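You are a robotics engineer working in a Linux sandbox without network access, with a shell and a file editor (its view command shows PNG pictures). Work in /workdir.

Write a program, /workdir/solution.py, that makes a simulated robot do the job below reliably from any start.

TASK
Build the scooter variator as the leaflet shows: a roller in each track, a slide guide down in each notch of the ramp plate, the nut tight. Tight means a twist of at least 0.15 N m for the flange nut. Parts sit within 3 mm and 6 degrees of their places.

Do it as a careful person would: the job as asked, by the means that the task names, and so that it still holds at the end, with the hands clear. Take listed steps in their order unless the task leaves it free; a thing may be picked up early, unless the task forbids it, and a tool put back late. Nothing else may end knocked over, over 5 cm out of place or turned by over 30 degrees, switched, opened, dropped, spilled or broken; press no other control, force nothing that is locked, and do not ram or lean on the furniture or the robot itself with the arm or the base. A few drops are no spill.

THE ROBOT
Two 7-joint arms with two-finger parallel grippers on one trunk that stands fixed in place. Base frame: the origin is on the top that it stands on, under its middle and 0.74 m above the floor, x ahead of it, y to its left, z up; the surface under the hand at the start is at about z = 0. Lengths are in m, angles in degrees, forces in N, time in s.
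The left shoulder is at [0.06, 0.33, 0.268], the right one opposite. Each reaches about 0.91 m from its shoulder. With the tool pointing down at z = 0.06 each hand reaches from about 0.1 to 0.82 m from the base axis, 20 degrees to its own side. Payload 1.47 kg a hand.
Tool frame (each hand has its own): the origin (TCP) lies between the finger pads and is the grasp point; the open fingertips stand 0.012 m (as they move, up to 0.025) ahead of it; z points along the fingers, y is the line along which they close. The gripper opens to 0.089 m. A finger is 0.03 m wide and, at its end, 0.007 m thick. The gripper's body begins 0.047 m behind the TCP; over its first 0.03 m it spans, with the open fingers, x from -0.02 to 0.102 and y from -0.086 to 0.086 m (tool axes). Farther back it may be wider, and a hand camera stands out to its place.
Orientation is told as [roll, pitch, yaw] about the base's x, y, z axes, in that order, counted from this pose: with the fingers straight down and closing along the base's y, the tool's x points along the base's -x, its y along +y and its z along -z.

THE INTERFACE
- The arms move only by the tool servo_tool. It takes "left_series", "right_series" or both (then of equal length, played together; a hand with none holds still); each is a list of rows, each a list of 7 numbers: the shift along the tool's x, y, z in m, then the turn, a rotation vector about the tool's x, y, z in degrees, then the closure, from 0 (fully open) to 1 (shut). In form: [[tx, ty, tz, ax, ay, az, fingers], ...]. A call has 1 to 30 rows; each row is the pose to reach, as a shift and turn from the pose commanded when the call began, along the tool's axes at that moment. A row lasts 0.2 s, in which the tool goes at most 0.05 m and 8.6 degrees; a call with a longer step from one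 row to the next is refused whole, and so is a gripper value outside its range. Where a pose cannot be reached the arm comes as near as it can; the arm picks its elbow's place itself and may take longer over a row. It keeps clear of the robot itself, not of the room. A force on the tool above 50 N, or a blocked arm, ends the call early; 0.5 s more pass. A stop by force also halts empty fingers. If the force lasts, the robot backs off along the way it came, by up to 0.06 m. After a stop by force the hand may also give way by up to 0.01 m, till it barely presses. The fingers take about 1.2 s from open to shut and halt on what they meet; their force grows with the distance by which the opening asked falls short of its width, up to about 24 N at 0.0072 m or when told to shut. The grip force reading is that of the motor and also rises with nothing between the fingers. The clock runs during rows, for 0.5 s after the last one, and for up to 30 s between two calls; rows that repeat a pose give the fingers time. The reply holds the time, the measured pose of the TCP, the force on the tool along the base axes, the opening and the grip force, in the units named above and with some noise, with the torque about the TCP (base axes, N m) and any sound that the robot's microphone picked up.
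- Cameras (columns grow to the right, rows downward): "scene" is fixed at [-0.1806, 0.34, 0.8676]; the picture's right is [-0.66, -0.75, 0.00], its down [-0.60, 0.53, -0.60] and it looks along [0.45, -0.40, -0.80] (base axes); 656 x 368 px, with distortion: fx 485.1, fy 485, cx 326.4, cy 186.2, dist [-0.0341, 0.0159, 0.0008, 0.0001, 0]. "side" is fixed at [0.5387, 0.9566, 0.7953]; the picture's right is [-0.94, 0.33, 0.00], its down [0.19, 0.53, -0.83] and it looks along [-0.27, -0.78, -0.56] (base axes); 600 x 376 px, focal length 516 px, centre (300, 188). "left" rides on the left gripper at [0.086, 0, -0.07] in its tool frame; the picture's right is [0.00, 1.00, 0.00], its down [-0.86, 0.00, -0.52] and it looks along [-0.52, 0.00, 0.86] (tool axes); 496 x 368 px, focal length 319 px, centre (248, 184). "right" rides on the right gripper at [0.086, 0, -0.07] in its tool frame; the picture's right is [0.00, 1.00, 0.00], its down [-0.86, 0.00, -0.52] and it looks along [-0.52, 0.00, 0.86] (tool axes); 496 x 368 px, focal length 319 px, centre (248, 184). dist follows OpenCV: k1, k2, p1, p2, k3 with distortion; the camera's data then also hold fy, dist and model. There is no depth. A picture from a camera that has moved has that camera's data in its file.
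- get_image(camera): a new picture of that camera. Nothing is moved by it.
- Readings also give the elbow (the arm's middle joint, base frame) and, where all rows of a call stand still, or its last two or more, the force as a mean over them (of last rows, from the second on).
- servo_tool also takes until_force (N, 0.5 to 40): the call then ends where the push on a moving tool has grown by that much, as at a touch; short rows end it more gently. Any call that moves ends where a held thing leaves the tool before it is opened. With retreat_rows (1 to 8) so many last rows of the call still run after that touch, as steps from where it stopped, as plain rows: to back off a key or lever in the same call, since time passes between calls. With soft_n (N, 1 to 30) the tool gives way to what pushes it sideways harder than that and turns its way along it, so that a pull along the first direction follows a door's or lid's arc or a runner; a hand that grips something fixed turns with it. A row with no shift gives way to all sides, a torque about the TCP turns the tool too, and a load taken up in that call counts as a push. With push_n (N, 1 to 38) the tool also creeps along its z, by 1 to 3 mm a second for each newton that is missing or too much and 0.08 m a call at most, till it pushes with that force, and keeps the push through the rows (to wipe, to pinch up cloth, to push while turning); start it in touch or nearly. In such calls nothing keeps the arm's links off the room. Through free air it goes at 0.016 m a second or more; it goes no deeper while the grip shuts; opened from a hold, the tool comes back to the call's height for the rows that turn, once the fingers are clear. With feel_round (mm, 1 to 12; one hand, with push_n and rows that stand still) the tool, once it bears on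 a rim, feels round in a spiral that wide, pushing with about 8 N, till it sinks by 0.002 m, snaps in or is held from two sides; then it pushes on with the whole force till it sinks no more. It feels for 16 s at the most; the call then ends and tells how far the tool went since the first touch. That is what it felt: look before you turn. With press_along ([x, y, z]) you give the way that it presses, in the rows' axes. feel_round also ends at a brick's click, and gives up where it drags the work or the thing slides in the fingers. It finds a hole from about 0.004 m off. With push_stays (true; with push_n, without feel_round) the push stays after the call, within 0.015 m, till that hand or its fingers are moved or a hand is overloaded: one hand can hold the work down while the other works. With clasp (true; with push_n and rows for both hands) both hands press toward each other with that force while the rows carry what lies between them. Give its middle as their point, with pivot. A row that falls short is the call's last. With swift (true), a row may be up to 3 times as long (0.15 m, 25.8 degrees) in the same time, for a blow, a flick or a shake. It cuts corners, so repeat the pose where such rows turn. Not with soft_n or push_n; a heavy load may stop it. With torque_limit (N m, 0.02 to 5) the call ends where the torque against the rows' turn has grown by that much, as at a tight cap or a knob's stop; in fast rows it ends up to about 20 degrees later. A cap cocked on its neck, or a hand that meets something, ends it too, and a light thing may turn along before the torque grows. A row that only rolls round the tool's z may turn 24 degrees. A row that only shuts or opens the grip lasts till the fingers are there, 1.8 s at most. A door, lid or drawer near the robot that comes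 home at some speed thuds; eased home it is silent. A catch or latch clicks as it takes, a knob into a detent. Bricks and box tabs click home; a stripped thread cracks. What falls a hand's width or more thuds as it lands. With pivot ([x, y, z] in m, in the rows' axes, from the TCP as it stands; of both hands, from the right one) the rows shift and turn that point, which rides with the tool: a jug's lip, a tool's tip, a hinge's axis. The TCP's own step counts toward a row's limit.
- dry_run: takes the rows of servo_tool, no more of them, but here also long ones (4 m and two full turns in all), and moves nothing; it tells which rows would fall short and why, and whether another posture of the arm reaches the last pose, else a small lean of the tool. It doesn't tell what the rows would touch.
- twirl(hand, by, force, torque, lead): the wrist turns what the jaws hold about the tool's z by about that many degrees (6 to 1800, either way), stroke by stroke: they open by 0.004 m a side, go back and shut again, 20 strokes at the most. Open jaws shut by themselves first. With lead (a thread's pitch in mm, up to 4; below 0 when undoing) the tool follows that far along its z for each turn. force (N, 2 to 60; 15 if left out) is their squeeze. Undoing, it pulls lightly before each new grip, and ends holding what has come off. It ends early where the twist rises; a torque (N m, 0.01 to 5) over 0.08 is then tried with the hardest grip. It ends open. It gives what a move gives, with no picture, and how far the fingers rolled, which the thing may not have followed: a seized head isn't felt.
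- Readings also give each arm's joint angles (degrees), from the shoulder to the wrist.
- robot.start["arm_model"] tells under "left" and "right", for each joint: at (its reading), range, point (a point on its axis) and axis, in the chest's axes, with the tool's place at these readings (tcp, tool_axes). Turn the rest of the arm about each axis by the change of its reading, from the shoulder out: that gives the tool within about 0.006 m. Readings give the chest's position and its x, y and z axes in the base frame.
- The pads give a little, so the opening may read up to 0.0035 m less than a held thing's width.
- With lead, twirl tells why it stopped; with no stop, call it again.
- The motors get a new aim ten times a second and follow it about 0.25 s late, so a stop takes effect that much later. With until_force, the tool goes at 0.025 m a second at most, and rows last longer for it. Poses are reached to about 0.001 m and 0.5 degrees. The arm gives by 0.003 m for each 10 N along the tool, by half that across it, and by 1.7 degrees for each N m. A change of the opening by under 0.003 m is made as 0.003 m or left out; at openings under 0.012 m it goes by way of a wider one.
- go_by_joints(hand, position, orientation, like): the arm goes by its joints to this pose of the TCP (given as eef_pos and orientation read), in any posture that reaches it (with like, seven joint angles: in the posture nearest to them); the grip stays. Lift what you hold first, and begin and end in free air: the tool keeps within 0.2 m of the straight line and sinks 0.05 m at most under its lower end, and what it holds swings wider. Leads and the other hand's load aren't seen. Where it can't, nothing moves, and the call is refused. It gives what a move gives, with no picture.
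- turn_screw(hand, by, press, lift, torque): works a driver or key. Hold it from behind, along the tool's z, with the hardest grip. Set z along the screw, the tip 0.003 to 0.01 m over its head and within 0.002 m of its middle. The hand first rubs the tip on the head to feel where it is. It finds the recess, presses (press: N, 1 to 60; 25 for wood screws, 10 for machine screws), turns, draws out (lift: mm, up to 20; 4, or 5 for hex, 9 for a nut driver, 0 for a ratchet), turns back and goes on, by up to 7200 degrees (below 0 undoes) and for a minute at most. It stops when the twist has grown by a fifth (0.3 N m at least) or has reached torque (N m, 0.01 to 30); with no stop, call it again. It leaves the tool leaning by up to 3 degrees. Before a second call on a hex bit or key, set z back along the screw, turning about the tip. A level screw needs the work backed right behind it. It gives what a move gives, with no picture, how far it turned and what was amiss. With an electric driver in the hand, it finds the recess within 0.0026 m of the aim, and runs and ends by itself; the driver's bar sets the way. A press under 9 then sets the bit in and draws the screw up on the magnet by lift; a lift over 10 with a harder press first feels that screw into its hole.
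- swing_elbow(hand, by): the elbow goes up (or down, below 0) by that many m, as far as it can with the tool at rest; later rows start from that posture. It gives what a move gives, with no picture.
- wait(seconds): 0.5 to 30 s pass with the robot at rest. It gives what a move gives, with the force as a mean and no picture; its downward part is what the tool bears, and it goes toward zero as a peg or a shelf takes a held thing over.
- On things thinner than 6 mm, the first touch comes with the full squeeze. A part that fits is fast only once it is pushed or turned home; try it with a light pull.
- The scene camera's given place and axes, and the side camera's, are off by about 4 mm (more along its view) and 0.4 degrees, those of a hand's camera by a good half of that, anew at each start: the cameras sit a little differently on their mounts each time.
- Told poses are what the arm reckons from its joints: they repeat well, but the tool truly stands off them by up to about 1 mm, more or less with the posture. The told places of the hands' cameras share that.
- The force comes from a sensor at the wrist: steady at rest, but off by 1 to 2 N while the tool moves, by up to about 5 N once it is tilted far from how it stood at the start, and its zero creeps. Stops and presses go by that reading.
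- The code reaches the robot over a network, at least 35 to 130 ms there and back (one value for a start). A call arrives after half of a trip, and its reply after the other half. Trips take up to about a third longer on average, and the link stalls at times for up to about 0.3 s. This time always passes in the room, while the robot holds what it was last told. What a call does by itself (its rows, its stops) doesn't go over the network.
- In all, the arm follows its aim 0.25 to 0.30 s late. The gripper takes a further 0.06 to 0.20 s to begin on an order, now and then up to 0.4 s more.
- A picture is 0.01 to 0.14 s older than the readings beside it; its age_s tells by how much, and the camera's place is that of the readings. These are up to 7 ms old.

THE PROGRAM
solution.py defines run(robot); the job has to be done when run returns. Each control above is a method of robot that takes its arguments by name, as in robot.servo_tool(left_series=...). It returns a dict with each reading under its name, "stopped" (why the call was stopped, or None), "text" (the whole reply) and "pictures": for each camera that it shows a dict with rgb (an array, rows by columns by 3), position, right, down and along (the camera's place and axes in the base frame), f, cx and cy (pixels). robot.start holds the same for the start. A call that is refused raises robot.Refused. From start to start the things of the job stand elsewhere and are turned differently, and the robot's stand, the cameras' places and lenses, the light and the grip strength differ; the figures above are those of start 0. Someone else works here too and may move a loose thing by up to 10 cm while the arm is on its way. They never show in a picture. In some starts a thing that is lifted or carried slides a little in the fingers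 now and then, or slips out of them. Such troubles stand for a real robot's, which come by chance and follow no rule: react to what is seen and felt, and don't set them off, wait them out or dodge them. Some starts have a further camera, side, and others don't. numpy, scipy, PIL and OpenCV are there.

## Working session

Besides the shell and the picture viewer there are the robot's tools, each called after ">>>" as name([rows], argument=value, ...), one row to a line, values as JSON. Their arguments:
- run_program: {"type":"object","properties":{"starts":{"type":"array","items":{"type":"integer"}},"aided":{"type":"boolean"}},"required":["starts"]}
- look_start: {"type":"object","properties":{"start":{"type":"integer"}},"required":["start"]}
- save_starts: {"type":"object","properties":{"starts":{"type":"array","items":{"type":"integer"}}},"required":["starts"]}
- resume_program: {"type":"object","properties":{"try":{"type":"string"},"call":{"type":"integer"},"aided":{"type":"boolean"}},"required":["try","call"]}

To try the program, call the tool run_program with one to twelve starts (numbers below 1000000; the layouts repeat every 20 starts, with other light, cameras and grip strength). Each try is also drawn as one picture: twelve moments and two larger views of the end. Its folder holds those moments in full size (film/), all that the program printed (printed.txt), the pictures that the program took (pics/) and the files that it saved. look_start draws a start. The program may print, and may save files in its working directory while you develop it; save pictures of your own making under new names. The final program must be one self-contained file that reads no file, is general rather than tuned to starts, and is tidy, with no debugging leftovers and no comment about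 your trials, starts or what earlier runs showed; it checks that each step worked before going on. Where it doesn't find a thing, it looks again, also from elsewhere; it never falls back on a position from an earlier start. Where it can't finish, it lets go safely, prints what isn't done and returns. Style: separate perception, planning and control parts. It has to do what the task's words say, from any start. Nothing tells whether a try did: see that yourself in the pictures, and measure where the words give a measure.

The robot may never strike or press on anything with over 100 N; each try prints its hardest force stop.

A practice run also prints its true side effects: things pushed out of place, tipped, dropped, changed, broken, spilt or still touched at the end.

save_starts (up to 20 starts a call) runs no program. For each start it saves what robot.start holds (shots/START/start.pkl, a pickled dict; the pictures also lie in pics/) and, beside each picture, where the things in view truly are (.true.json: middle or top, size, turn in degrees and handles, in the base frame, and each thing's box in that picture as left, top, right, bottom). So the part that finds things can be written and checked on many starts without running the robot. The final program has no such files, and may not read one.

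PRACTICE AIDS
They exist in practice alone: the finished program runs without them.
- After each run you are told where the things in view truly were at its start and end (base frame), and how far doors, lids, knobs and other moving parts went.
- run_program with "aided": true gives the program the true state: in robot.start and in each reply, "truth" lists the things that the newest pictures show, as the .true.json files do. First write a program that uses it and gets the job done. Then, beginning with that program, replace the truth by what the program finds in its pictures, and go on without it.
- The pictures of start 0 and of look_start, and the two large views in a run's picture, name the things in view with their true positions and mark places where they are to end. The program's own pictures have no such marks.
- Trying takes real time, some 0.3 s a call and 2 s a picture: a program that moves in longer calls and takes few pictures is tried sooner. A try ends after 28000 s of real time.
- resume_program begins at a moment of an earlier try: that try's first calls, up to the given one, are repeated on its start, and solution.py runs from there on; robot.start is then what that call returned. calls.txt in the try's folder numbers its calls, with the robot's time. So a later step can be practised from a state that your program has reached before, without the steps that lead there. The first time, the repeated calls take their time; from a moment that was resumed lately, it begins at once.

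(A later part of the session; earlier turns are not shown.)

```bash
cd /workdir && cat dev/src/6_plan.py
```

```text
# ======================================================================================
# Planning
# ======================================================================================

class Chain:
    """Kinematics of one arm, from the model that the robot tells at the start."""

    def __init__(self, start, hand):
        model, chest = start["arm_model"][hand], np.array(start["chest axes"])
        self.at = np.array(model["at"])
        self.low, self.high = np.array(model["range"]).T
        self.points = np.array(model["point"] + [model["tcp"]]) @ chest + start["chest position"]
        axes = np.array(model["axis"]) @ chest
        self.axes = axes / np.linalg.norm(axes, axis=1, keepdims=True)
        self.tool = Rotation.from_matrix((np.array(model["tool_axes"]) @ chest).T).as_matrix()
        self.shoulder = self.points[0]

    def forward(self, joints):
        """For rows of joint angles: the seven joints' points and the TCP, the joints' axes, the tool's axes."""
        joints = np.atleast_2d(joints)
        R = np.tile(np.eye(3), (len(joints), 1, 1))
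        points, axes = [np.tile(self.shoulder, (len(joints), 1))], []
        for j in range(7):
            axes.append(R @ self.axes[j])
            R = R @ Rotation.from_rotvec(np.outer(joints[:, j] - self.at[j], self.axes[j]), degrees=True).as_matrix()
            points.append(points[-1] + R @ (self.points[j + 1] - self.points[j]))
        return np.stack(points, 1), np.stack(axes, 1), R @ self.tool

    def pose(self, joints):
        points, _, R = self.forward(joints)
        return Pose(points[0, 7], R[0])

    def solve(self, pose, wrist=0.0):
        """Elbow-up joint angles for a tool pose with joint 5 at the angle wrist, or None."""
        bearing = azimuth(pose.p - self.shoulder) * np.sign(self.axes[0, 2])
        joints = np.array([bearing, -10, 0, 140, wrist, -30 if wrist else 50, 0])
        free = [0, 1, 2, 3, 5, 6] if pose.R[2, 2] < -0.99 else list(range(7))
        for count in range(40):
            points, axes, R = (a[0] for a in self.forward(joints))
            error = np.r_[pose.p - points[7], 0.2 * Rotation.from_matrix(pose.R @ R.T).as_rotvec()]
            if np.abs(error).max() < 1e-4:
                return joints if self.allows(joints) else None
            if count == 0:
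                joints[6] = np.degrees(error[3:] @ axes[6] / 0.2)
                continue
            slopes = np.c_[np.cross(axes, points[7] - points[:7]), 0.2 * axes][free]
            step = np.degrees(np.linalg.solve(slopes @ slopes.T + 1e-4 * np.eye(len(free)), slopes @ error))
            joints[free] += step / max(1, np.abs(step).max() / 15)
            joints[6] = wrap(joints[6])
        return None

    def allows(self, joints):
        return bool(np.all((joints > self.low + 3) & (joints < self.high - 3)))

    def balls(self, joints):
        """Centres (rows, n, 3) and radii of balls that cover the links."""
        points, axes, R = self.forward(joints)
        shoulder, elbow, wrist, tcp = points[:, 0], points[:, 3], points[:, 4], points[:, 7]
        centres = [shoulder + (elbow - shoulder) * t for t in (0.0, 0.35, 0.7)] + [elbow]
        centres += [elbow + (wrist - elbow) * t for t in (0.3, 0.6, 1.0)]
        centres += [tcp - R[:, :, 2] * z for z in (0.25, 0.18)]
        return np.stack(centres, 1), np.array([0.12, 0.09, 0.09, 0.11, 0.09, 0.09, 0.10, 0.055, 0.05])


def hand_balls(width):
    """Balls (x, y, z, radius in the tool frame) that cover the hand at this opening, with a margin."""
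    tip, y = finger_reach(width), width / 2
    half = [(x, y + 0.0035, tip - z, 0.005) for x in np.linspace(-0.0125, 0.0125, 5) for z in (0.005, 0.013, 0.024)]
    half += [(x, y + 0.008, tip - z, 0.007) for x in (-0.003, 0.003) for z in (0.015, 0.026)]
    half += [(0, y + 0.016, tip - 0.054, 0.024), (0, y + 0.034, tip - 0.078, 0.03), (0, 0.03, -0.105, 0.045)]
    half = np.array(half)
    rest = [(0.086, 0, -0.078, 0.034), (0.055, 0, -0.10, 0.025), (-0.04, 0, -0.135, 0.045), (0, 0, -0.15, 0.05)]
    return np.vstack([half, half * [1, -1, 1, 1], rest])


TABLE = bounded([0, 0, 1, 0])


class Planner:
    """Finds postures and joint routes for one arm that keep clear of the room and of the other arm."""

    WRISTS = (0.0, 165.0, -165.0)  # the turned-over wrist reaches close to the arm's own foot

    def __init__(self, chain, obstacles, other_arm):
        self.chain, self.obstacles, self.other_arm = chain, obstacles, other_arm
        self.side = np.sign(chain.shoulder[1])
        self.own_column = post(chain.shoulder, 0.058, 0.33)

    def clearance(self, joints, balls):
        """Least distance to anything, over rows of joint angles, with these balls round the hand."""
        points, _, R = self.chain.forward(joints)
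        links, link_radii = self.chain.balls(joints)
        hand = points[:, 7:] + balls[:, :3] @ R.transpose(0, 2, 1)
        obstacles, (others, other_radii) = self.obstacles() + [TABLE], self.other_arm()
        centres, radii = np.concatenate([links, hand], 1), np.r_[link_radii, balls[:, 3]]
        between = np.linalg.norm(centres[:, :, None] - others, axis=-1) - radii[:, None] - other_radii
        return min(gap(obstacles, links[:, 1:], link_radii[1:]), gap(obstacles + [self.own_column], hand, balls[:, 3]),
                   float(between.min()))

    def posture(self, poses, balls):
        """(clearance, joint angles at each pose) in the best of the wrist postures that reach them all."""
        best = (-np.inf, None)
        for wrist in self.WRISTS:
            joints = [self.chain.solve(poses[0], wrist)]
            joints += [self.chain.solve(pose, wrist) for pose in poses[1:] if joints[0] is not None]
            if all(q is not None for q in joints) and np.ptp([q[6] for q in joints]) < 90:
                joints = np.array(joints)
                between = np.vstack([np.linspace(a, b, 5) for a, b in zip(joints, np.vstack([joints[1:], joints[-1:]]))])
                best = max(best, (self.clearance(between, balls), joints), key=first)
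                if wrist == 0:
                    break
        return best

    def routes(self, start, goal, balls):
        """Lists of joint angles to go through from start to goal: the clear ones, then one that barely is."""
        wanted = min(0.01, self.clearance(start, balls), self.clearance(goal, balls)) - 0.002
        tight = []
        for stops in self._ways(start, goal):
            path = [start] + stops + [goal]
            samples = np.vstack([np.linspace(a, b, 2 + int(np.max(np.abs(b - a) / [2, 2, 4, 2, 6, 4, 8])))
                                 for a, b in zip(path, path[1:])])
            clear = self.clearance(samples, balls)
            if clear >= wanted:
                yield path[1:]
            elif clear > min(wanted, 0) - 0.005:
                tight.append((clear, path[1:]))
        yield from map(second, sorted(tight, key=first)[-1:])

    def _ways(self, start, goal):
        yield []
        ends = [(q, min(self.WRISTS, key=lambda wrist: abs(wrist - q[4]))) for q in (start, goal)]
        poses = [self.chain.pose(q) for q in (start, goal)]
        hubs = [[pose.p + UP * rise for pose in poses] for rise in (0.04, 0.1)]
        for z, radius, angle in itertools.product((0.17, 0.28), (0.29, 0.35), (45, 20, 65, 0)):
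            hub = self.chain.shoulder * [1, 1, 0] + radius * heading(-self.side * angle) + UP * z
            hubs.append([hub, hub])
        for points in hubs:
            stops = []
            for point, (end, wrist) in zip(points, ends):
                facing = azimuth(point - self.chain.shoulder) + (0 if wrist else 180)
                stops.append(self.chain.solve(Pose.tool(*point, facing), wrist))
                if stops[-1] is not None:
                    stops[-1][6] = end[6]
            if all(q is not None for q in stops):
                yield stops


CARRY_HEIGHT = 0.087  # of the underside of what is carried: over the shaft's end
FINGER_PLAY = 0.006   # on each side of a part, as the fingers come down
PITCHES = (0, 20, -20, 35, -35, 55)  # by which a hand may lean to get at a part


@dataclass
class Grasp:
    arm: "Arm"
    tool: Pose
    joints: np.ndarray  # at the carrying height over it
    width: float
    play: float
    turning: float = None  # if the part is only to be laid down again: its turn about the closing line

    @property
    def to_build(self):
        return self.turning is None


@dataclass
class Seating:
    index: int          # of the seat
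    pose: Pose          # of the part in it
    joints: np.ndarray  # at the carrying height over it


def carry_pose(tool, held, underside=CARRY_HEIGHT):
    """The tool pose straight above or below at which the held part's underside is at that height."""
    return tool.raised(underside - tool.outward(held.points)[:, 2].min())


def in_hand(tool, part):
    return Part(part.kind, tool.inverse() @ part.pose)


def load_balls(held):
    """Balls in the tool frame that cover a held part."""
    points = held.points[::len(held.points) // 30]
    return np.c_[points, np.full(len(points), 0.003)]


def strain(joints):
    """What speaks against a posture as such: a turned-over wrist, or its last joint near an end."""
    return 2.5 * (abs(joints[4]) > 90) + (abs(joints[6]) > 165)


def effort(arm, joints, clearance=1.0):
    """What speaks against going to a posture: its strain, the way there, little room."""
    return strain(joints) + np.abs(joints - arm.joints).max() / 180 + 400 * max(0.008 - clearance, 0)


def alike(a, b):
    return flat_distance(a.p, b.p) < 0.03 and abs(wrap(a.yaw - b.yaw)) < 25


def handicap(arm, tool, part, hiding):
    """What speaks against a tool pose by a part: a long reach, a hidden part, a setback there."""
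    sight = np.linspace(part.pose.p, tool.outward(arm.eye), 30)
    hidden = gap(hiding, sight, 0.004) < 0 < gap(hiding, sight[0], 0)
    return 3 * (flat_distance(arm.chain.shoulder, tool.p) + hidden + sum(alike(tool, pose) for pose in arm.shunned))


def plan_look(arms, part, hiding, yaws):
    """(arm, tool pose, joint angles) to look at the part from above, if possible from none of these yaws; or None."""
    options, z = [], max(part.points[:, 2].max() + 0.07, 0.115)
    for back, pitch in ((0.0, 0), (0.04, 0), (0.04, -25), (0.09, -25)):
        for arm, yaw in itertools.product(arms, range(0, 360, 30)):
            tool = Pose.tool(*(part.pose.p - back * heading(yaw))[:2], z + back / 2, yaw, pitch)
            clear, joints = arm.planner.posture([tool], hand_balls(0.04))
            if clear > 0.002:
                repeats = sum(abs(wrap(yaw - other)) < 50 for other in yaws)
                cost = effort(arm, joints[0], clear) + handicap(arm, tool, part, hiding) + 2 * repeats + 30 * back
                options.append((cost, arm, tool, joints[0]))
        if options and min(options, key=first)[0] < 4:
            break
    return min(options, key=first)[1:] if options else None


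def plan_seat(arm, held, seats):
    """The easiest way to bring the held part to one of the seats, which maps indices to poses; or None."""
    options, kind = [], held.kind
    balls = np.vstack([hand_balls(kind.width), load_balls(held)])
    for (index, seat), yaw in itertools.product(seats.items(), range(0, 360, kind.rests[0][1] or 30)):
        pose = Pose(seat.p, turn(yaw) @ seat.R)
        clear, joints = arm.planner.posture([carry_pose(pose @ held.pose.inverse(), held)], balls)
        if clear > 0:
            cost = effort(arm, joints[0]) + (kind is NUT) * abs(joints[0][6]) / 30
            options.append((cost, Seating(index, pose, joints[0])))
    return min(options, key=first)[1] if options else None


def as_seated(tool, part):
    """The part in the tool frame, with the axes that it has in its seat."""
    along = part.pose.R[:, 2 if part.kind is ROLLER else 1]
    along, up = (-along if part.kind is ROLLER else along), part.up
    axes = np.array([np.cross(along, up), along, up]).T @ part.kind.rests[0][0]
    return in_hand(tool, Part(part.kind, Pose(part.pose.p, axes)))


def plan_grasp(arms, part, seats, hiding):
    """The easiest grasp from which the part can be put in its seat, or None."""
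    kind, options = part.kind, []
    if part.lean > 30:
        return None
    for arm, closing, play in itertools.product(arms, kind.closings, (FINGER_PLAY, FINGER_PLAY / 2)):
        y, z = part.pose.R @ closing, -part.up
        tool = Pose(part.pose.p - z * (kind.grip + finger_reach(kind.width)), np.array([np.cross(y, z), y, z]).T)
        if play == FINGER_PLAY or len(options) < 2:
            above = carry_pose(tool, in_hand(tool, part))
            clear, joints = arm.planner.posture([above, tool], hand_balls(kind.width + 2 * play))
            if clear > -0.001:
                grasp = Grasp(arm, tool, joints[0], kind.width, play)
                cost = effort(arm, joints[0], clear) + handicap(arm, tool.raised(0.03), part, hiding)
                options.append((cost + 2 * (play < FINGER_PLAY) - 8 * is_over(grasp), grasp))
    least, best = np.inf, None
    for cost, grasp in sorted(options, key=first):
        seating = cost < least and plan_seat(grasp.arm, as_seated(grasp.tool, part), seats[grasp.arm])
        if seating and cost + strain(seating.joints) < least:
            least, best = cost + strain(seating.joints), grasp
    return best


def fingertip_depth(axes, width):
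    """How far the lower corner of the fingers reaches below the TCP."""
    return 0.015 * abs(axes[2, 0]) - finger_reach(width) * axes[2, 2]


def over(grasp, part, room):
    """The tool pose straight over the grasp with so much room between the fingertips and the part."""
    return grasp.tool.at_height(part.points[:, 2].max() + room + fingertip_depth(grasp.tool.R, grasp.width))


def is_over(grasp):
    """Whether the hand stands just over this grasp."""
    aim, tool = grasp.arm.aim, grasp.tool
    return flat_distance(tool.p, aim.p) < 0.008 and abs(wrap(tool.yaw - aim.yaw)) < 12 and aim.p[2] - tool.p[2] < 0.05


def pinch(part, axes, turning, play, obstacles, margin):
    """(merit, tool pose, width) of the best place for pads with these axes on a part that is to be turned; or None."""
    points = (part.points - part.pose.p) @ axes
    x, z = np.mgrid[-0.02:0.021:0.002, -0.016:0.013:0.001].reshape(2, -1)  # where the fingers end
    inside = np.minimum(0.015 - abs(points[:, 0] - x[:, None]), z[:, None] - points[:, 2])
    hold, faces = 1.0, []
    for outward in (points[:, 1], -points[:, 1]):
        faces.append(np.where(inside > -0.001, outward, 0.0).max(1))
        touching = abs(outward - faces[-1][:, None]) < 0.0005
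        hold = np.minimum(hold, (np.clip(inside / 0.004, 0, 1) * touching).sum(1) / (touching.sum(1) + 1))
    widths = faces[0] + faces[1]
    after = (axes @ turn(turning, "y"))[2]
    drop = (points @ after).min() - (x * after[0] + z * after[2] - 0.015 * abs(after[0]))
    merit = 10 * np.minimum(hold, 0.4) - 200 * np.maximum(drop, 0) - 30 * abs(x) - 100 * widths
    lowest = part.pose.p[2] + x * axes[2, 0] + z * axes[2, 2] - 0.015 * abs(axes[2, 0])
    good = np.flatnonzero((hold > 0.1) & (lowest > 0.002) & (widths > 0.008) & (widths < 0.07))
    tcps = part.pose.p + np.c_[x, faces[0] - widths / 2, z - finger_reach(np.minimum(widths, 0.07))] @ axes.T
    balls = hand_balls(widths[good].max(initial=0.0) + 2 * play)
    room = distances(obstacles, tcps[good, None] + balls[:, :3] @ axes.T) - balls[:, 3]
    best = max(good[(room > margin).all(1)], key=merit.item, default=None)
    return None if best is None else (merit[best], Pose(tcps[best], axes), widths[best])


def ways_to_turn(part):
    """(yaw, pitch, turning) of hands that close on the part's faces, and can turn it toward standing right."""
    for closing in ALL_ROUND[::6 if part.kind is GUIDE else 2] + [UP, -UP]:
        y = part.pose.R @ closing
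        if abs(y[2]) < 0.3:
            ups = [part.pose.R @ up for up in part.kind.ups if abs(up @ closing) < 0.1]
            least = min((azimuth([up[2], np.cross(up, UP) @ y]) for up in ups), key=abs, default=0.0)
            needed = [least, -least] if abs(least) > 150 else [least] * (abs(least) > 30)
            for turning in {round(np.clip(angle, -most, most)) for angle in needed for most in (90, 78)}:
                yield azimuth(y) - 90, 0.12 * abs(turning) - turning / 2, turning
            yield from itertools.product([azimuth(y) - 90], PITCHES, [0])


def plan_turn(arms, part, obstacles):
    """A grasp to turn the part toward the way it's built in, or at least to move it to more room; or None."""
    nearby = [obstacle for obstacle in obstacles if gap([obstacle], part.pose.p, 0) < 0.12] + [TABLE]
    roomy = itertools.product(ways_to_turn(part), (FINGER_PLAY, FINGER_PLAY / 2))
    cramped = itertools.product(itertools.product(range(0, 360, 15), PITCHES, [0]), [FINGER_PLAY / 3])
    for ways, margin in ((roomy, 0.0), (cramped, -0.0016)):
        options = []
        for (yaw, pitch, turning), play in ways:
            found = pinch(part, Pose.tool(0, 0, 0, yaw, pitch).R, turning, play, nearby, margin)
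            if found:
                merit, tool, width = found
                merit += abs(turning) / 12 + 300 * play - abs(pitch) / 40
                merit -= 3 * sum(alike(tool, pose) for arm in arms for pose in arm.shunned)
                options.append((merit, tool, width, play, turning))
        for _, tool, width, play, turning in sorted(options, key=first, reverse=True):
            poses = [carry_pose(tool, in_hand(tool, part)), tool]
            for arm in sorted(arms, key=lambda arm: abs(flat_distance(arm.chain.shoulder, tool.p) - 0.4)):
                clear, joints = arm.planner.posture(poses, hand_balls(width + 2 * play))
                if clear > margin - 0.001 and any(arm.planner.routes(arm.joints, joints[0], arm.hand_balls())):
                    return Grasp(arm, tool, joints[0], width, play, turning)
    return None


def plan_set_down(arm, held, axes, spots):
    """(tool pose, joint angles above it) to lay the held part on one of the spots, with the tool leaning like axes."""
    balls = hand_balls(arm.width + 0.01)
    for spot in spots[:40]:
        options = []
        for yaw in range(0, 360, 30):
            R = turn(yaw) @ axes
            tool = carry_pose(Pose(spot - R @ held.pose.p, R), held, 0.0005)
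            tool = tool.at_height(max(tool.p[2], fingertip_depth(R, arm.width) + 0.001))
            clear, joints = arm.planner.posture([carry_pose(tool, held), tool], balls)
            if clear > -0.0005:
                options.append((effort(arm, joints[0]), tool, joints[0]))
        if options:
            return min(options, key=first)[1:]
    return None
```

```bash
cd /workdir && cat dev/src/7_arm.py dev/src/8_job.py
```

```text
# ======================================================================================
# Control
# ======================================================================================

FULL_OPENING = 0.089


class Setback(Exception):
    """A step did not work out, and may be tried again."""


class Arm:
    """One arm with its gripper and its camera."""

    def __init__(self, robot, hand, obstacles):
        self.robot, self.hand, self.reading = robot, hand, robot.start
        self.chain = Chain(robot.start, hand)
        self.planner = Planner(self.chain, obstacles, lambda: self.partner.balls())
        self.partner, self.mount = None, Pose.level(0, 0, 0)
        self.held = None  # the part between the fingers, with its pose in the tool frame
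        self.aim, self.opening = self.pose, FULL_OPENING
        self.errand, self.shunned = self.pose, []  # where it was last sent, and where that led to a setback
        self.eye = self.pose.inward(np.array(robot.start["pictures"][hand]["position"]))

    def read(self, name):
        return np.array(self.reading[f"{self.hand}_{name}"], float)

    @property
    def pose(self):
        return Pose(self.read("eef_pos"), turn(self.read("orientation"), "xyz") @ DOWN)

    @property
    def joints(self):
        return self.read("joint angles")

    @property
    def width(self):
        return float(self.read("gripper_width"))

    def hand_balls(self):
        return np.vstack([hand_balls(self.width), load_balls(self.held)]) if self.held else hand_balls(self.width)

    def check_hold(self):
        if self.width < 0.005:
            raise Setback(f"the {self.held.kind.name} slipped out of the fingers")

    def balls(self):
        (links,), radii = self.chain.balls(self.joints)
        hand = self.hand_balls()
        return np.vstack([links, self.pose.outward(hand[:, :3])]), np.r_[radii, hand[:, 3]]

    def look(self, blocks=()):
        picture = self.robot.get_image(camera=self.hand)["pictures"][self.hand]
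        return View(picture, self.mount, [(finger_shape(self.width), self.pose), *blocks])

    def travel(self, pose, joints=None):
        """Goes through free air to the pose, by the joints, so that the elbow stays up."""
        if joints is None:
            clear, found = self.planner.posture([pose], self.hand_balls())
            if clear < -0.005:
                raise Setback(f"the {self.hand} hand has no room at {pose.p.round(2)}")
            joints = found[0]
        for tried in range(5):
            routes = self.planner.routes(self.joints, joints, self.hand_balls())
            route = next(itertools.islice(routes, tried, None), None)
            if route and all(self._leg(stop, pose if stop is route[-1] else None) for stop in route):
                return
        raise Setback(f"the {self.hand} arm has no free way to {pose.p.round(2)}")

    def _leg(self, joints, pose):
        """One leg of a route; the wrist turns over in short steps."""
        turning = abs(joints[4] - self.joints[4])
        steps = np.linspace(self.joints, joints, 2 + int(turning // 20) * (turning > 60))[1:-1]
        return all(self._go(step) for step in steps) and self._go(joints, pose)

    def _go(self, joints, pose=None, splits=3):
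        """Goes to these joint angles, by halves if the robot refuses.  Returns whether it got there."""
        pose = pose or self.chain.pose(joints)
        try:
            self.reading = self.robot.go_by_joints(
                hand=self.hand, position=pose.p.tolist(), like=joints.tolist(),
                orientation=Rotation.from_matrix(pose.R @ DOWN).as_euler("xyz", degrees=True).tolist())
        except self.robot.Refused:
            halfway = (self.joints + joints) / 2
            return splits > 0 and self._go(halfway, None, splits - 1) and self._go(joints, pose, splits - 1)
        self.aim = self.pose if self.reading["stopped"] else pose
        if self.reading["stopped"]:
            raise Setback(self.reading["stopped"])
        return True

    def _servo(self, steps, **options):
        """Plays rows of (shift, turn) with the fingers as they are set.  Returns why it was stopped, or None."""
        closure = np.clip(1 - self.opening / FULL_OPENING, 0, 1)
        rows = np.c_[steps, np.full(len(steps), closure)].tolist()
        self.reading = self.robot.servo_tool(**{f"{self.hand}_series": rows}, **options)
        return self.reading["stopped"]

    def move(self, pose, step=0.03, until_force=None):
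        """Goes straight to the pose, by so much a row.  Returns why it didn't get there, or None."""
        shift = self.aim.inward(pose.p)
        twist = Rotation.from_matrix(self.aim.R.T @ pose.R).as_rotvec(degrees=True)
        count = int(np.clip(np.ceil(max(np.linalg.norm(shift) / step, np.linalg.norm(twist) / 8)), 1, 29))
        steps = np.outer([*range(1, count + 1), count], np.r_[shift, twist] / count)
        stop = self._servo(steps, **({"until_force": until_force} if until_force else {}))
        if stop:
            done = np.clip(self.aim.inward(self.pose.p) @ shift / max(shift @ shift, 1e-12), 0, 1)
            pose = self.aim @ Pose(shift * done, Rotation.from_rotvec(twist * done, degrees=True).as_matrix())
        astray = np.linalg.norm(pose.p - self.pose.p) > 0.005
        self.aim = self.pose if astray else pose
        return stop or ("the arm falls short" if astray else None)

    def true_up(self, pose):
        """Makes up for what the hand lags sideways behind this pose."""
        for _ in range(2):
            lag = (pose.p - self.pose.p) * [1, 1, 0]
            if np.linalg.norm(lag) > 0.0003:
                self.move(Pose(self.aim.p + lag, self.aim.R))

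    def feel_round(self, millimetres):
        """Presses down and feels round in a spiral so wide, till what the hand holds sinks in."""
        stop = self._servo(np.zeros((2, 6)), push_n=8, feel_round=millimetres)
        self.aim = Pose(self.pose.p - (0.0 if stop else 0.003) * UP, self.aim.R)

    def fingers(self, opening):
        """Sets the opening; 0 grips."""
        if opening != self.opening:
            self.opening = opening
            self._servo(np.zeros((1, 6)))

    def twirl(self, by, torque, lead):
        """Turns what is between the fingers along its thread.  Returns why it stopped early, or None."""
        self.reading = self.robot.twirl(hand=self.hand, by=by, force=15, torque=torque, lead=lead)
        self.aim, self.opening = self.pose, self.width
        return self.reading["stopped"]

    def rise(self, z=0.115):
        if self.aim.p[2] < z - 0.002:
            self.move(self.aim.at_height(z))

    def release(self, wider=0.006):
        self.fingers(min(self.width + wider, FULL_OPENING))
        self.held = None
        self.rise(0.135)

    def let_go(self):
        """Lowers what the hand still holds onto whatever is below it."""
        if self.held:
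            self.move(carry_pose(self.aim, self.held, 0.0), until_force=4)
            self.release()

    def park(self):
        side = self.planner.side
        home = Pose.tool(0.33, side * 0.36, 0.32, -110 * side)
        if np.linalg.norm(self.aim.p - home.p) > 0.01:
            self.errand = home
            self.rise()
            self.travel(home)

    def bring(self, pose, joints=None):
        """Takes the other arm out of the way, then this one to the pose."""
        self.errand = pose
        self.partner.park()
        self.rise()
        self.travel(pose, joints)


@dataclass
class WayIn:
    """How a part goes down into its seat."""
    entry: float   # height of its underside as it starts
    lowest: float  # height of the fingertips at the end
    force: float   # that ends the way down before
    slack: float   # how far over its seat it may be let go


WAYS_IN = {SLEEVE: WayIn(0.079, 0.046, 6, 0.022), ROLLER: WayIn(0.061, 0.0485, 8, 0.009),
           PLATE: WayIn(0.079, 0.053, 6, 0.0015), GUIDE: WayIn(0.061, 0.0555, 10, 0.004),
           NUT: WayIn(0.079, 0.070, 4, 0.0095)}
NUT_TORQUE, NUT_LEAD = 0.3, 1.25
PATIENCE = 8  # setbacks in a row, with no part built in between

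# (x, y, z, yaw) of the left hand as it looks over the table; the right hand mirrors them.
LOOKOUTS = ([(0.33, 0.32, 0.32, 90), (0.28, 0.13, 0.32, 0), (0.33, 0.36, 0.32, -110)],
            [(0.30, 0.42, 0.32, 150), (0.28, 0.10, 0.30, 60), (0.33, 0.10, 0.32, -50), (0.36, 0.30, 0.32, -20),
             (0.24, 0.17, 0.32, -150), (0.26, 0.50, 0.32, 175)])


class Job:
    """The steps of the leaflet."""

    def __init__(self, robot):
        self.arms = [Arm(robot, hand, lambda: self.bench.obstacles()) for hand in ("left", "right")]
        self.arms[0].partner, self.arms[1].partner = self.arms[::-1]
        self.bench = Bench([arm.chain.shoulder for arm in self.arms])
        self.pulley = {}  # as each arm sees it
        self.stock_known, self.setbacks = False, 0
        self.troubles = (Setback, robot.Refused, ValueError, IndexError)  # the last two from pictures that show nothing

    def run(self):
        while self.bench.next_kind() and self.setbacks < PATIENCE:
            try:
                if self.stock_known:
                    self.build(self.bench.next_kind())
                    self.setbacks = 0
                    for arm in self.arms:
                        arm.shunned.clear()
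                else:
                    self.take_stock()
                    self.stock_known = True
            except self.troubles as trouble:
                print(f"Setback: {trouble}.")
                self.stock_known, self.setbacks = False, self.setbacks + 1
                for arm in self.arms:
                    arm.shunned.append(arm.errand)

    def end(self):
        """Lets go, takes the hands clear, and tells what is left to do."""
        for step, arm in itertools.product((self.empty_hand, Arm.let_go, Arm.park), self.arms):
            try:
                step(arm)
            except self.troubles as trouble:
                print(f"Trouble in clearing the {arm.hand} hand: {trouble}.")
        missing = [f"{len(self.bench.open_seats(kind))} x {kind.name}" for kind in KINDS if self.bench.open_seats(kind)]
        print(f"Not done: {', '.join(missing)}." if missing else "The variator is built and its nut is tight.")

    # ---- looking about ----

    def take_stock(self):
        """Finds out anew where everything is."""
        for arm in self.arms:
            self.empty_hand(arm)
        wide = {arm: self.look_over_table(arm) for arm in self.arms}
        if len(self.pulley) < 2:
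            self.calibrate(wide)
            self.bench.map_table(sum(wide.values(), []))
            return
        arm, kind = self.arms[self.setbacks % 2], self.bench.next_kind()
        close = self.look_into_pulley(arm, 4)
        if kind is NUT:
            seen = [view.behind(self.bench.assembly(self.pulley[arm])) for view in close]
            self.bench.started_nut = nut_on_shaft(seen, self.pulley[arm] @ NUT.seats[0])
        else:
            for index in range(len(kind.seats)):
                self.bench.check_seat(close, self.pulley[arm], kind, index)
        if kind is GUIDE and len(self.bench.open_seats(GUIDE)) == len(GUIDE.seats):
            self.bench.check_seat(close, self.pulley[arm], PLATE, 0)
        self.bench.map_table(sum(wide.values(), []))
        self.bench.search_pulley(close, self.pulley[arm], self.bench.next_kind())

    def look_over_table(self, arm):
        """Wide views; after a setback that comes back, from more places."""
        side, views = arm.planner.side, []
        for x, y, z, yaw in sum(LOOKOUTS[:1 + (self.setbacks > 1)], []):
            lookout = Pose.tool(x, side * y, z, side * yaw)
            arm.partner.park()
            if arm.planner.posture([lookout], arm.hand_balls())[0] > 0.005:
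                arm.bring(lookout)
                views.append(arm.look())
        return views

    def look_into_pulley(self, arm, count):
        """Close views from so many of the pulley's four sides, beginning with the nearest."""
        centre = self.bench.pulley.p
        facing = azimuth(centre - arm.chain.shoulder) + 180
        turnings, views = [-135, -45, 45, 135], []
        if wrap(arm.aim.yaw - facing) > 0:
            turnings.reverse()
        if count == 2 and abs(wrap(arm.aim.yaw - facing)) < 90:
            turnings = turnings[1:]
        for turning in turnings[:count]:
            arm.bring(Pose.tool(*centre[:2], 0.135, facing + turning))
            views.append(arm.look())
        return views

    def calibrate(self, wide):
        """Finds the pulley in the wide views, then measures it and each camera's seat on its hand from close by."""
        everything = sum(wide.values(), [])
        pulley, score = find_pulley(everything)
        if score < 0.22:
            raise Setback("the pulley isn't in sight")
        self.bench.pulley = pulley
        self.bench.map_walls(everything)
        for arm in self.arms:
            views = self.look_into_pulley(arm, 4)
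            pulley, score, mount = calibrate(views, self.bench.pulley)
            if score < 0.38:
                raise Setback("the pulley doesn't show clearly")
            arm.mount = mount
            self.pulley[arm] = self.bench.pulley = face_ribs(views, pulley)
            for view in wide[arm]:
                view.camera = view.told @ mount

    def seats(self, arm, kind):
        return {i: self.pulley[arm] @ kind.seats[i] for i in self.bench.open_seats(kind)}

    # ---- taking a part ----

    def fetch(self, kind):
        """Gets a part of this kind into a hand, the right way up.  Returns the arm."""
        parts = [part for part in self.bench.loose if part.kind is kind]
        if not parts:
            self.bench.mistaken.clear()
            raise Setback(f"no {kind.name} is in sight")
        part = max(parts, key=lambda part: part.score + self.bench.in_pulley(part.pose.p))
        self.bench.loose.remove(part)
        for _ in range(6):
            part, grasp = self.examine(part)
            if grasp:
                self.take(grasp, part)
                grasp.arm.held = as_seated(grasp.arm.pose, Part(kind, grasp.arm.pose @ grasp.arm.held.pose))
                return grasp.arm
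            grasp = plan_turn(self.arms, part, self.bench.obstacles())
            if grasp is None:
                raise Setback(f"no hand can take the {kind.name}")
            self.hover(grasp, part)
            self.take(grasp, part)
            part = self.set_aside(grasp.arm, grasp.turning)
        raise Setback(f"the {kind.name} won't stand the right way up")

    def examine(self, part):
        """Looks at the part from close by.  Returns it as seen, and a grasp with the hand just over it, or None."""
        kind, views, yaws = part.kind, [], []
        hiding = [post(self.bench.pulley.p, 0.056, 0.06)]
        for _ in range(6):
            grasp = plan_grasp(self.arms, part, {arm: self.seats(arm, kind) for arm in self.arms}, hiding)
            if len(views) > 1 and (grasp is None or is_over(grasp)):
                return part, grasp
            if grasp and views:
                arm = grasp.arm
                self.hover(grasp, part)
            else:
                plan = (plan_look([grasp.arm], part, hiding, [grasp.tool.yaw]) if grasp
                        else plan_look(self.arms, part, hiding, yaws))
                if plan is None:
                    raise Setback(f"no hand gets near the {kind.name}")
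                arm, tool, joints = plan
                arm.bring(tool, joints)
                arm.fingers(kind.width + 2 * FINGER_PLAY)
            views.append(arm.look(self.bench.assembly(self.pulley[arm])))
            yaws.append(arm.aim.yaw)
            floor = self.bench.floor(kind, part.pose.p)
            seen = settle(views[-1], identify(views[:-1][:1] + views[-1:], kind, part.pose.p, floor), floor)
            if seen.score > 0.2:
                part = seen
            elif len(views) > 1:
                self.bench.mistaken.append(part)
                raise Setback(f"the {kind.name} isn't where it was seen")
        raise Setback(f"the {kind.name} doesn't look the same twice")

    def hover(self, grasp, part):
        """Brings the open fingers just over the part."""
        arm = grasp.arm
        arm.bring(carry_pose(grasp.tool, in_hand(grasp.tool, part)), grasp.joints)
        arm.fingers(grasp.width + 2 * grasp.play)
        if arm.move(over(grasp, part, 0.02), until_force=8):
            raise Setback(f"something is in the way over the {part.kind.name}")

    def straddle(self, grasp, part):
        """From just over the part: brings the open fingers down on both sides of it."""
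        arm = grasp.arm
        arm.fingers(grasp.width + 2 * grasp.play)
        arm.move(over(grasp, part, 0.007))
        if arm.move(grasp.tool, until_force=6) and arm.pose.p[2] > grasp.tool.p[2] + 0.003:
            raise Setback(f"the fingers met something by the {part.kind.name}")

    def take(self, grasp, part):
        """From just over the part: grips it and lifts it."""
        arm, tool, kind = grasp.arm, grasp.tool, part.kind
        self.straddle(grasp, part)
        arm.fingers(0)
        if not grasp.width * (0.82 if grasp.to_build else 0.5) < arm.width < grasp.width + 0.0035:
            arm.fingers(grasp.width + 2 * grasp.play)
            raise Setback(f"the fingers missed the {kind.name}")
        arm.held = in_hand(arm.pose, part)
        arm.held.pose.p[1] = in_hand(tool, part).pose.p[1]
        arm.held = refit_held(arm.look(self.bench.assembly(self.pulley[arm])), arm.held, arm.pose, lifted=False)
        arm.move(carry_pose(arm.aim, arm.held), until_force=15 if self.bench.in_pulley(part.pose.p) else None)
        arm.check_hold()

    def set_aside(self, arm, turning=0.0):
        """Lays what the hand holds on a free spot of the table, turned by so much about the closing line."""
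        held = arm.held
        plan = plan_set_down(arm, held, arm.aim.R @ turn(turning, "y"), self.bench.free_spots(arm.aim.p))
        if plan is None:
            raise Setback(f"there is no room to put the {held.kind.name} down")
        tool, joints = plan
        arm.bring(carry_pose(tool, held), joints)
        arm.move(tool.raised(0.02))
        arm.move(tool, until_force=4)
        arm.check_hold()
        part = Part(held.kind, arm.pose @ held.pose)
        arm.release(0.01)
        return part

    def empty_hand(self, arm):
        if arm.held and arm.width > 0.005:
            arm.rise(carry_pose(arm.aim, arm.held).p[2])
            self.set_aside(arm)
        arm.held = None

    # ---- building it in ----

    def build(self, kind):
        """Puts one part of this kind in its place, and makes sure of it."""
        arm, index = (self.reach_started_nut(), 0) if self.bench.started_nut else self.put_in(kind)
        if kind is NUT:
            self.tighten(arm)
        arm.release()
        self.bench.check_seat(self.look_into_pulley(arm, 2), self.pulley[arm], kind, index)
        if index in self.bench.open_seats(kind):
            raise Setback(f"the {kind.name} doesn't sit in its place")

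    def put_in(self, kind):
        """Fetches a part and lowers it into a seat.  Returns the arm that holds it there, and the seat's index."""
        arm = self.fetch(kind)
        seating = plan_seat(arm, arm.held, self.seats(arm, kind))
        if seating is None:
            raise Setback(f"the {kind.name} can't be brought to its place")
        self.lower(arm, seating)
        return arm, seating.index

    def reach_started_nut(self):
        """Brings open fingers round the nut on the shaft.  Returns their arm."""
        nut = self.bench.started_nut
        grasp = plan_grasp(self.arms, nut, {arm: self.seats(arm, NUT) for arm in self.arms}, [TABLE])
        if grasp is None:
            raise Setback("no hand can take the nut on the shaft")
        self.hover(grasp, nut)
        self.straddle(grasp, nut)
        return grasp.arm

    def lower(self, arm, seating):
        """Brings the held part over its seat and down into it."""
        kind, way = arm.held.kind, WAYS_IN[arm.held.kind]
        tool = seating.pose @ arm.held.pose.inverse()
        arm.travel(carry_pose(tool, arm.held, max(CARRY_HEIGHT, way.entry + 0.02)), seating.joints)
        bottom = way.lowest + finger_reach(kind.width)

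        def is_down():
            arm.check_hold()
            return (arm.pose @ arm.held.pose).p[2] < seating.pose.p[2] + way.slack

        for spiral in (2, 3, 4):
            arm.move(carry_pose(tool, arm.held, way.entry + 0.008))
            arm.check_hold()
            tool = self.line_up(arm, seating.pose)
            arm.move(carry_pose(tool, arm.held, way.entry), until_force=8)
            arm.true_up(tool)
            stop = arm.move(arm.aim.at_height(bottom), 0.002, way.force)
            if is_down() or not stop:
                return
            arm.feel_round(spiral)
            if is_down():
                arm.rise(bottom)
                return
        raise Setback(f"the {kind.name} doesn't go down into its place")

    def line_up(self, arm, seat):
        """The tool pose that puts the held part in the seat, by one picture that shows both."""
        view, kind = arm.look(), arm.held.kind
        held = arm.held = refit_held(view, arm.held, arm.pose, lifted=True)
        view = view.behind([(kind.shape, arm.pose @ held.pose)])
        sideways = 0.001 * np.eye(3)[:2]
        built = self.bench.assembly(self.pulley[arm])[1:]
        pulley = refine([view.behind(built)], PULLEY, self.pulley[arm], freedoms(sideways, [0.1 * UP]))[0]
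        if kind is GUIDE:
            nominal = pulley @ PLATE.seats[0]
            plate = refine([view.behind([(PULLEY, pulley)])], PLATE.shape, nominal, freedoms(sideways, [2 * UP]))[0]
            pulley = Pose.level(*plate.p[:2], 0, pulley.yaw + np.clip(wrap(plate.yaw - nominal.yaw), -1, 1))
        return pulley @ self.pulley[arm].inverse() @ seat @ held.pose.inverse()

    def tighten(self, arm):
        """Runs the nut down the shaft till the twist has risen to its tightening torque."""
        arm.held = None
        for _ in range(5):
            stop = arm.twirl(1080, NUT_TORQUE, NUT_LEAD)
            if stop and "torque asked" in stop:
                return
        arm.release()
        raise Setback("the nut doesn't come tight")


def run(robot):
    job = Job(robot)
    try:
        job.run()
    finally:
        job.end()
```

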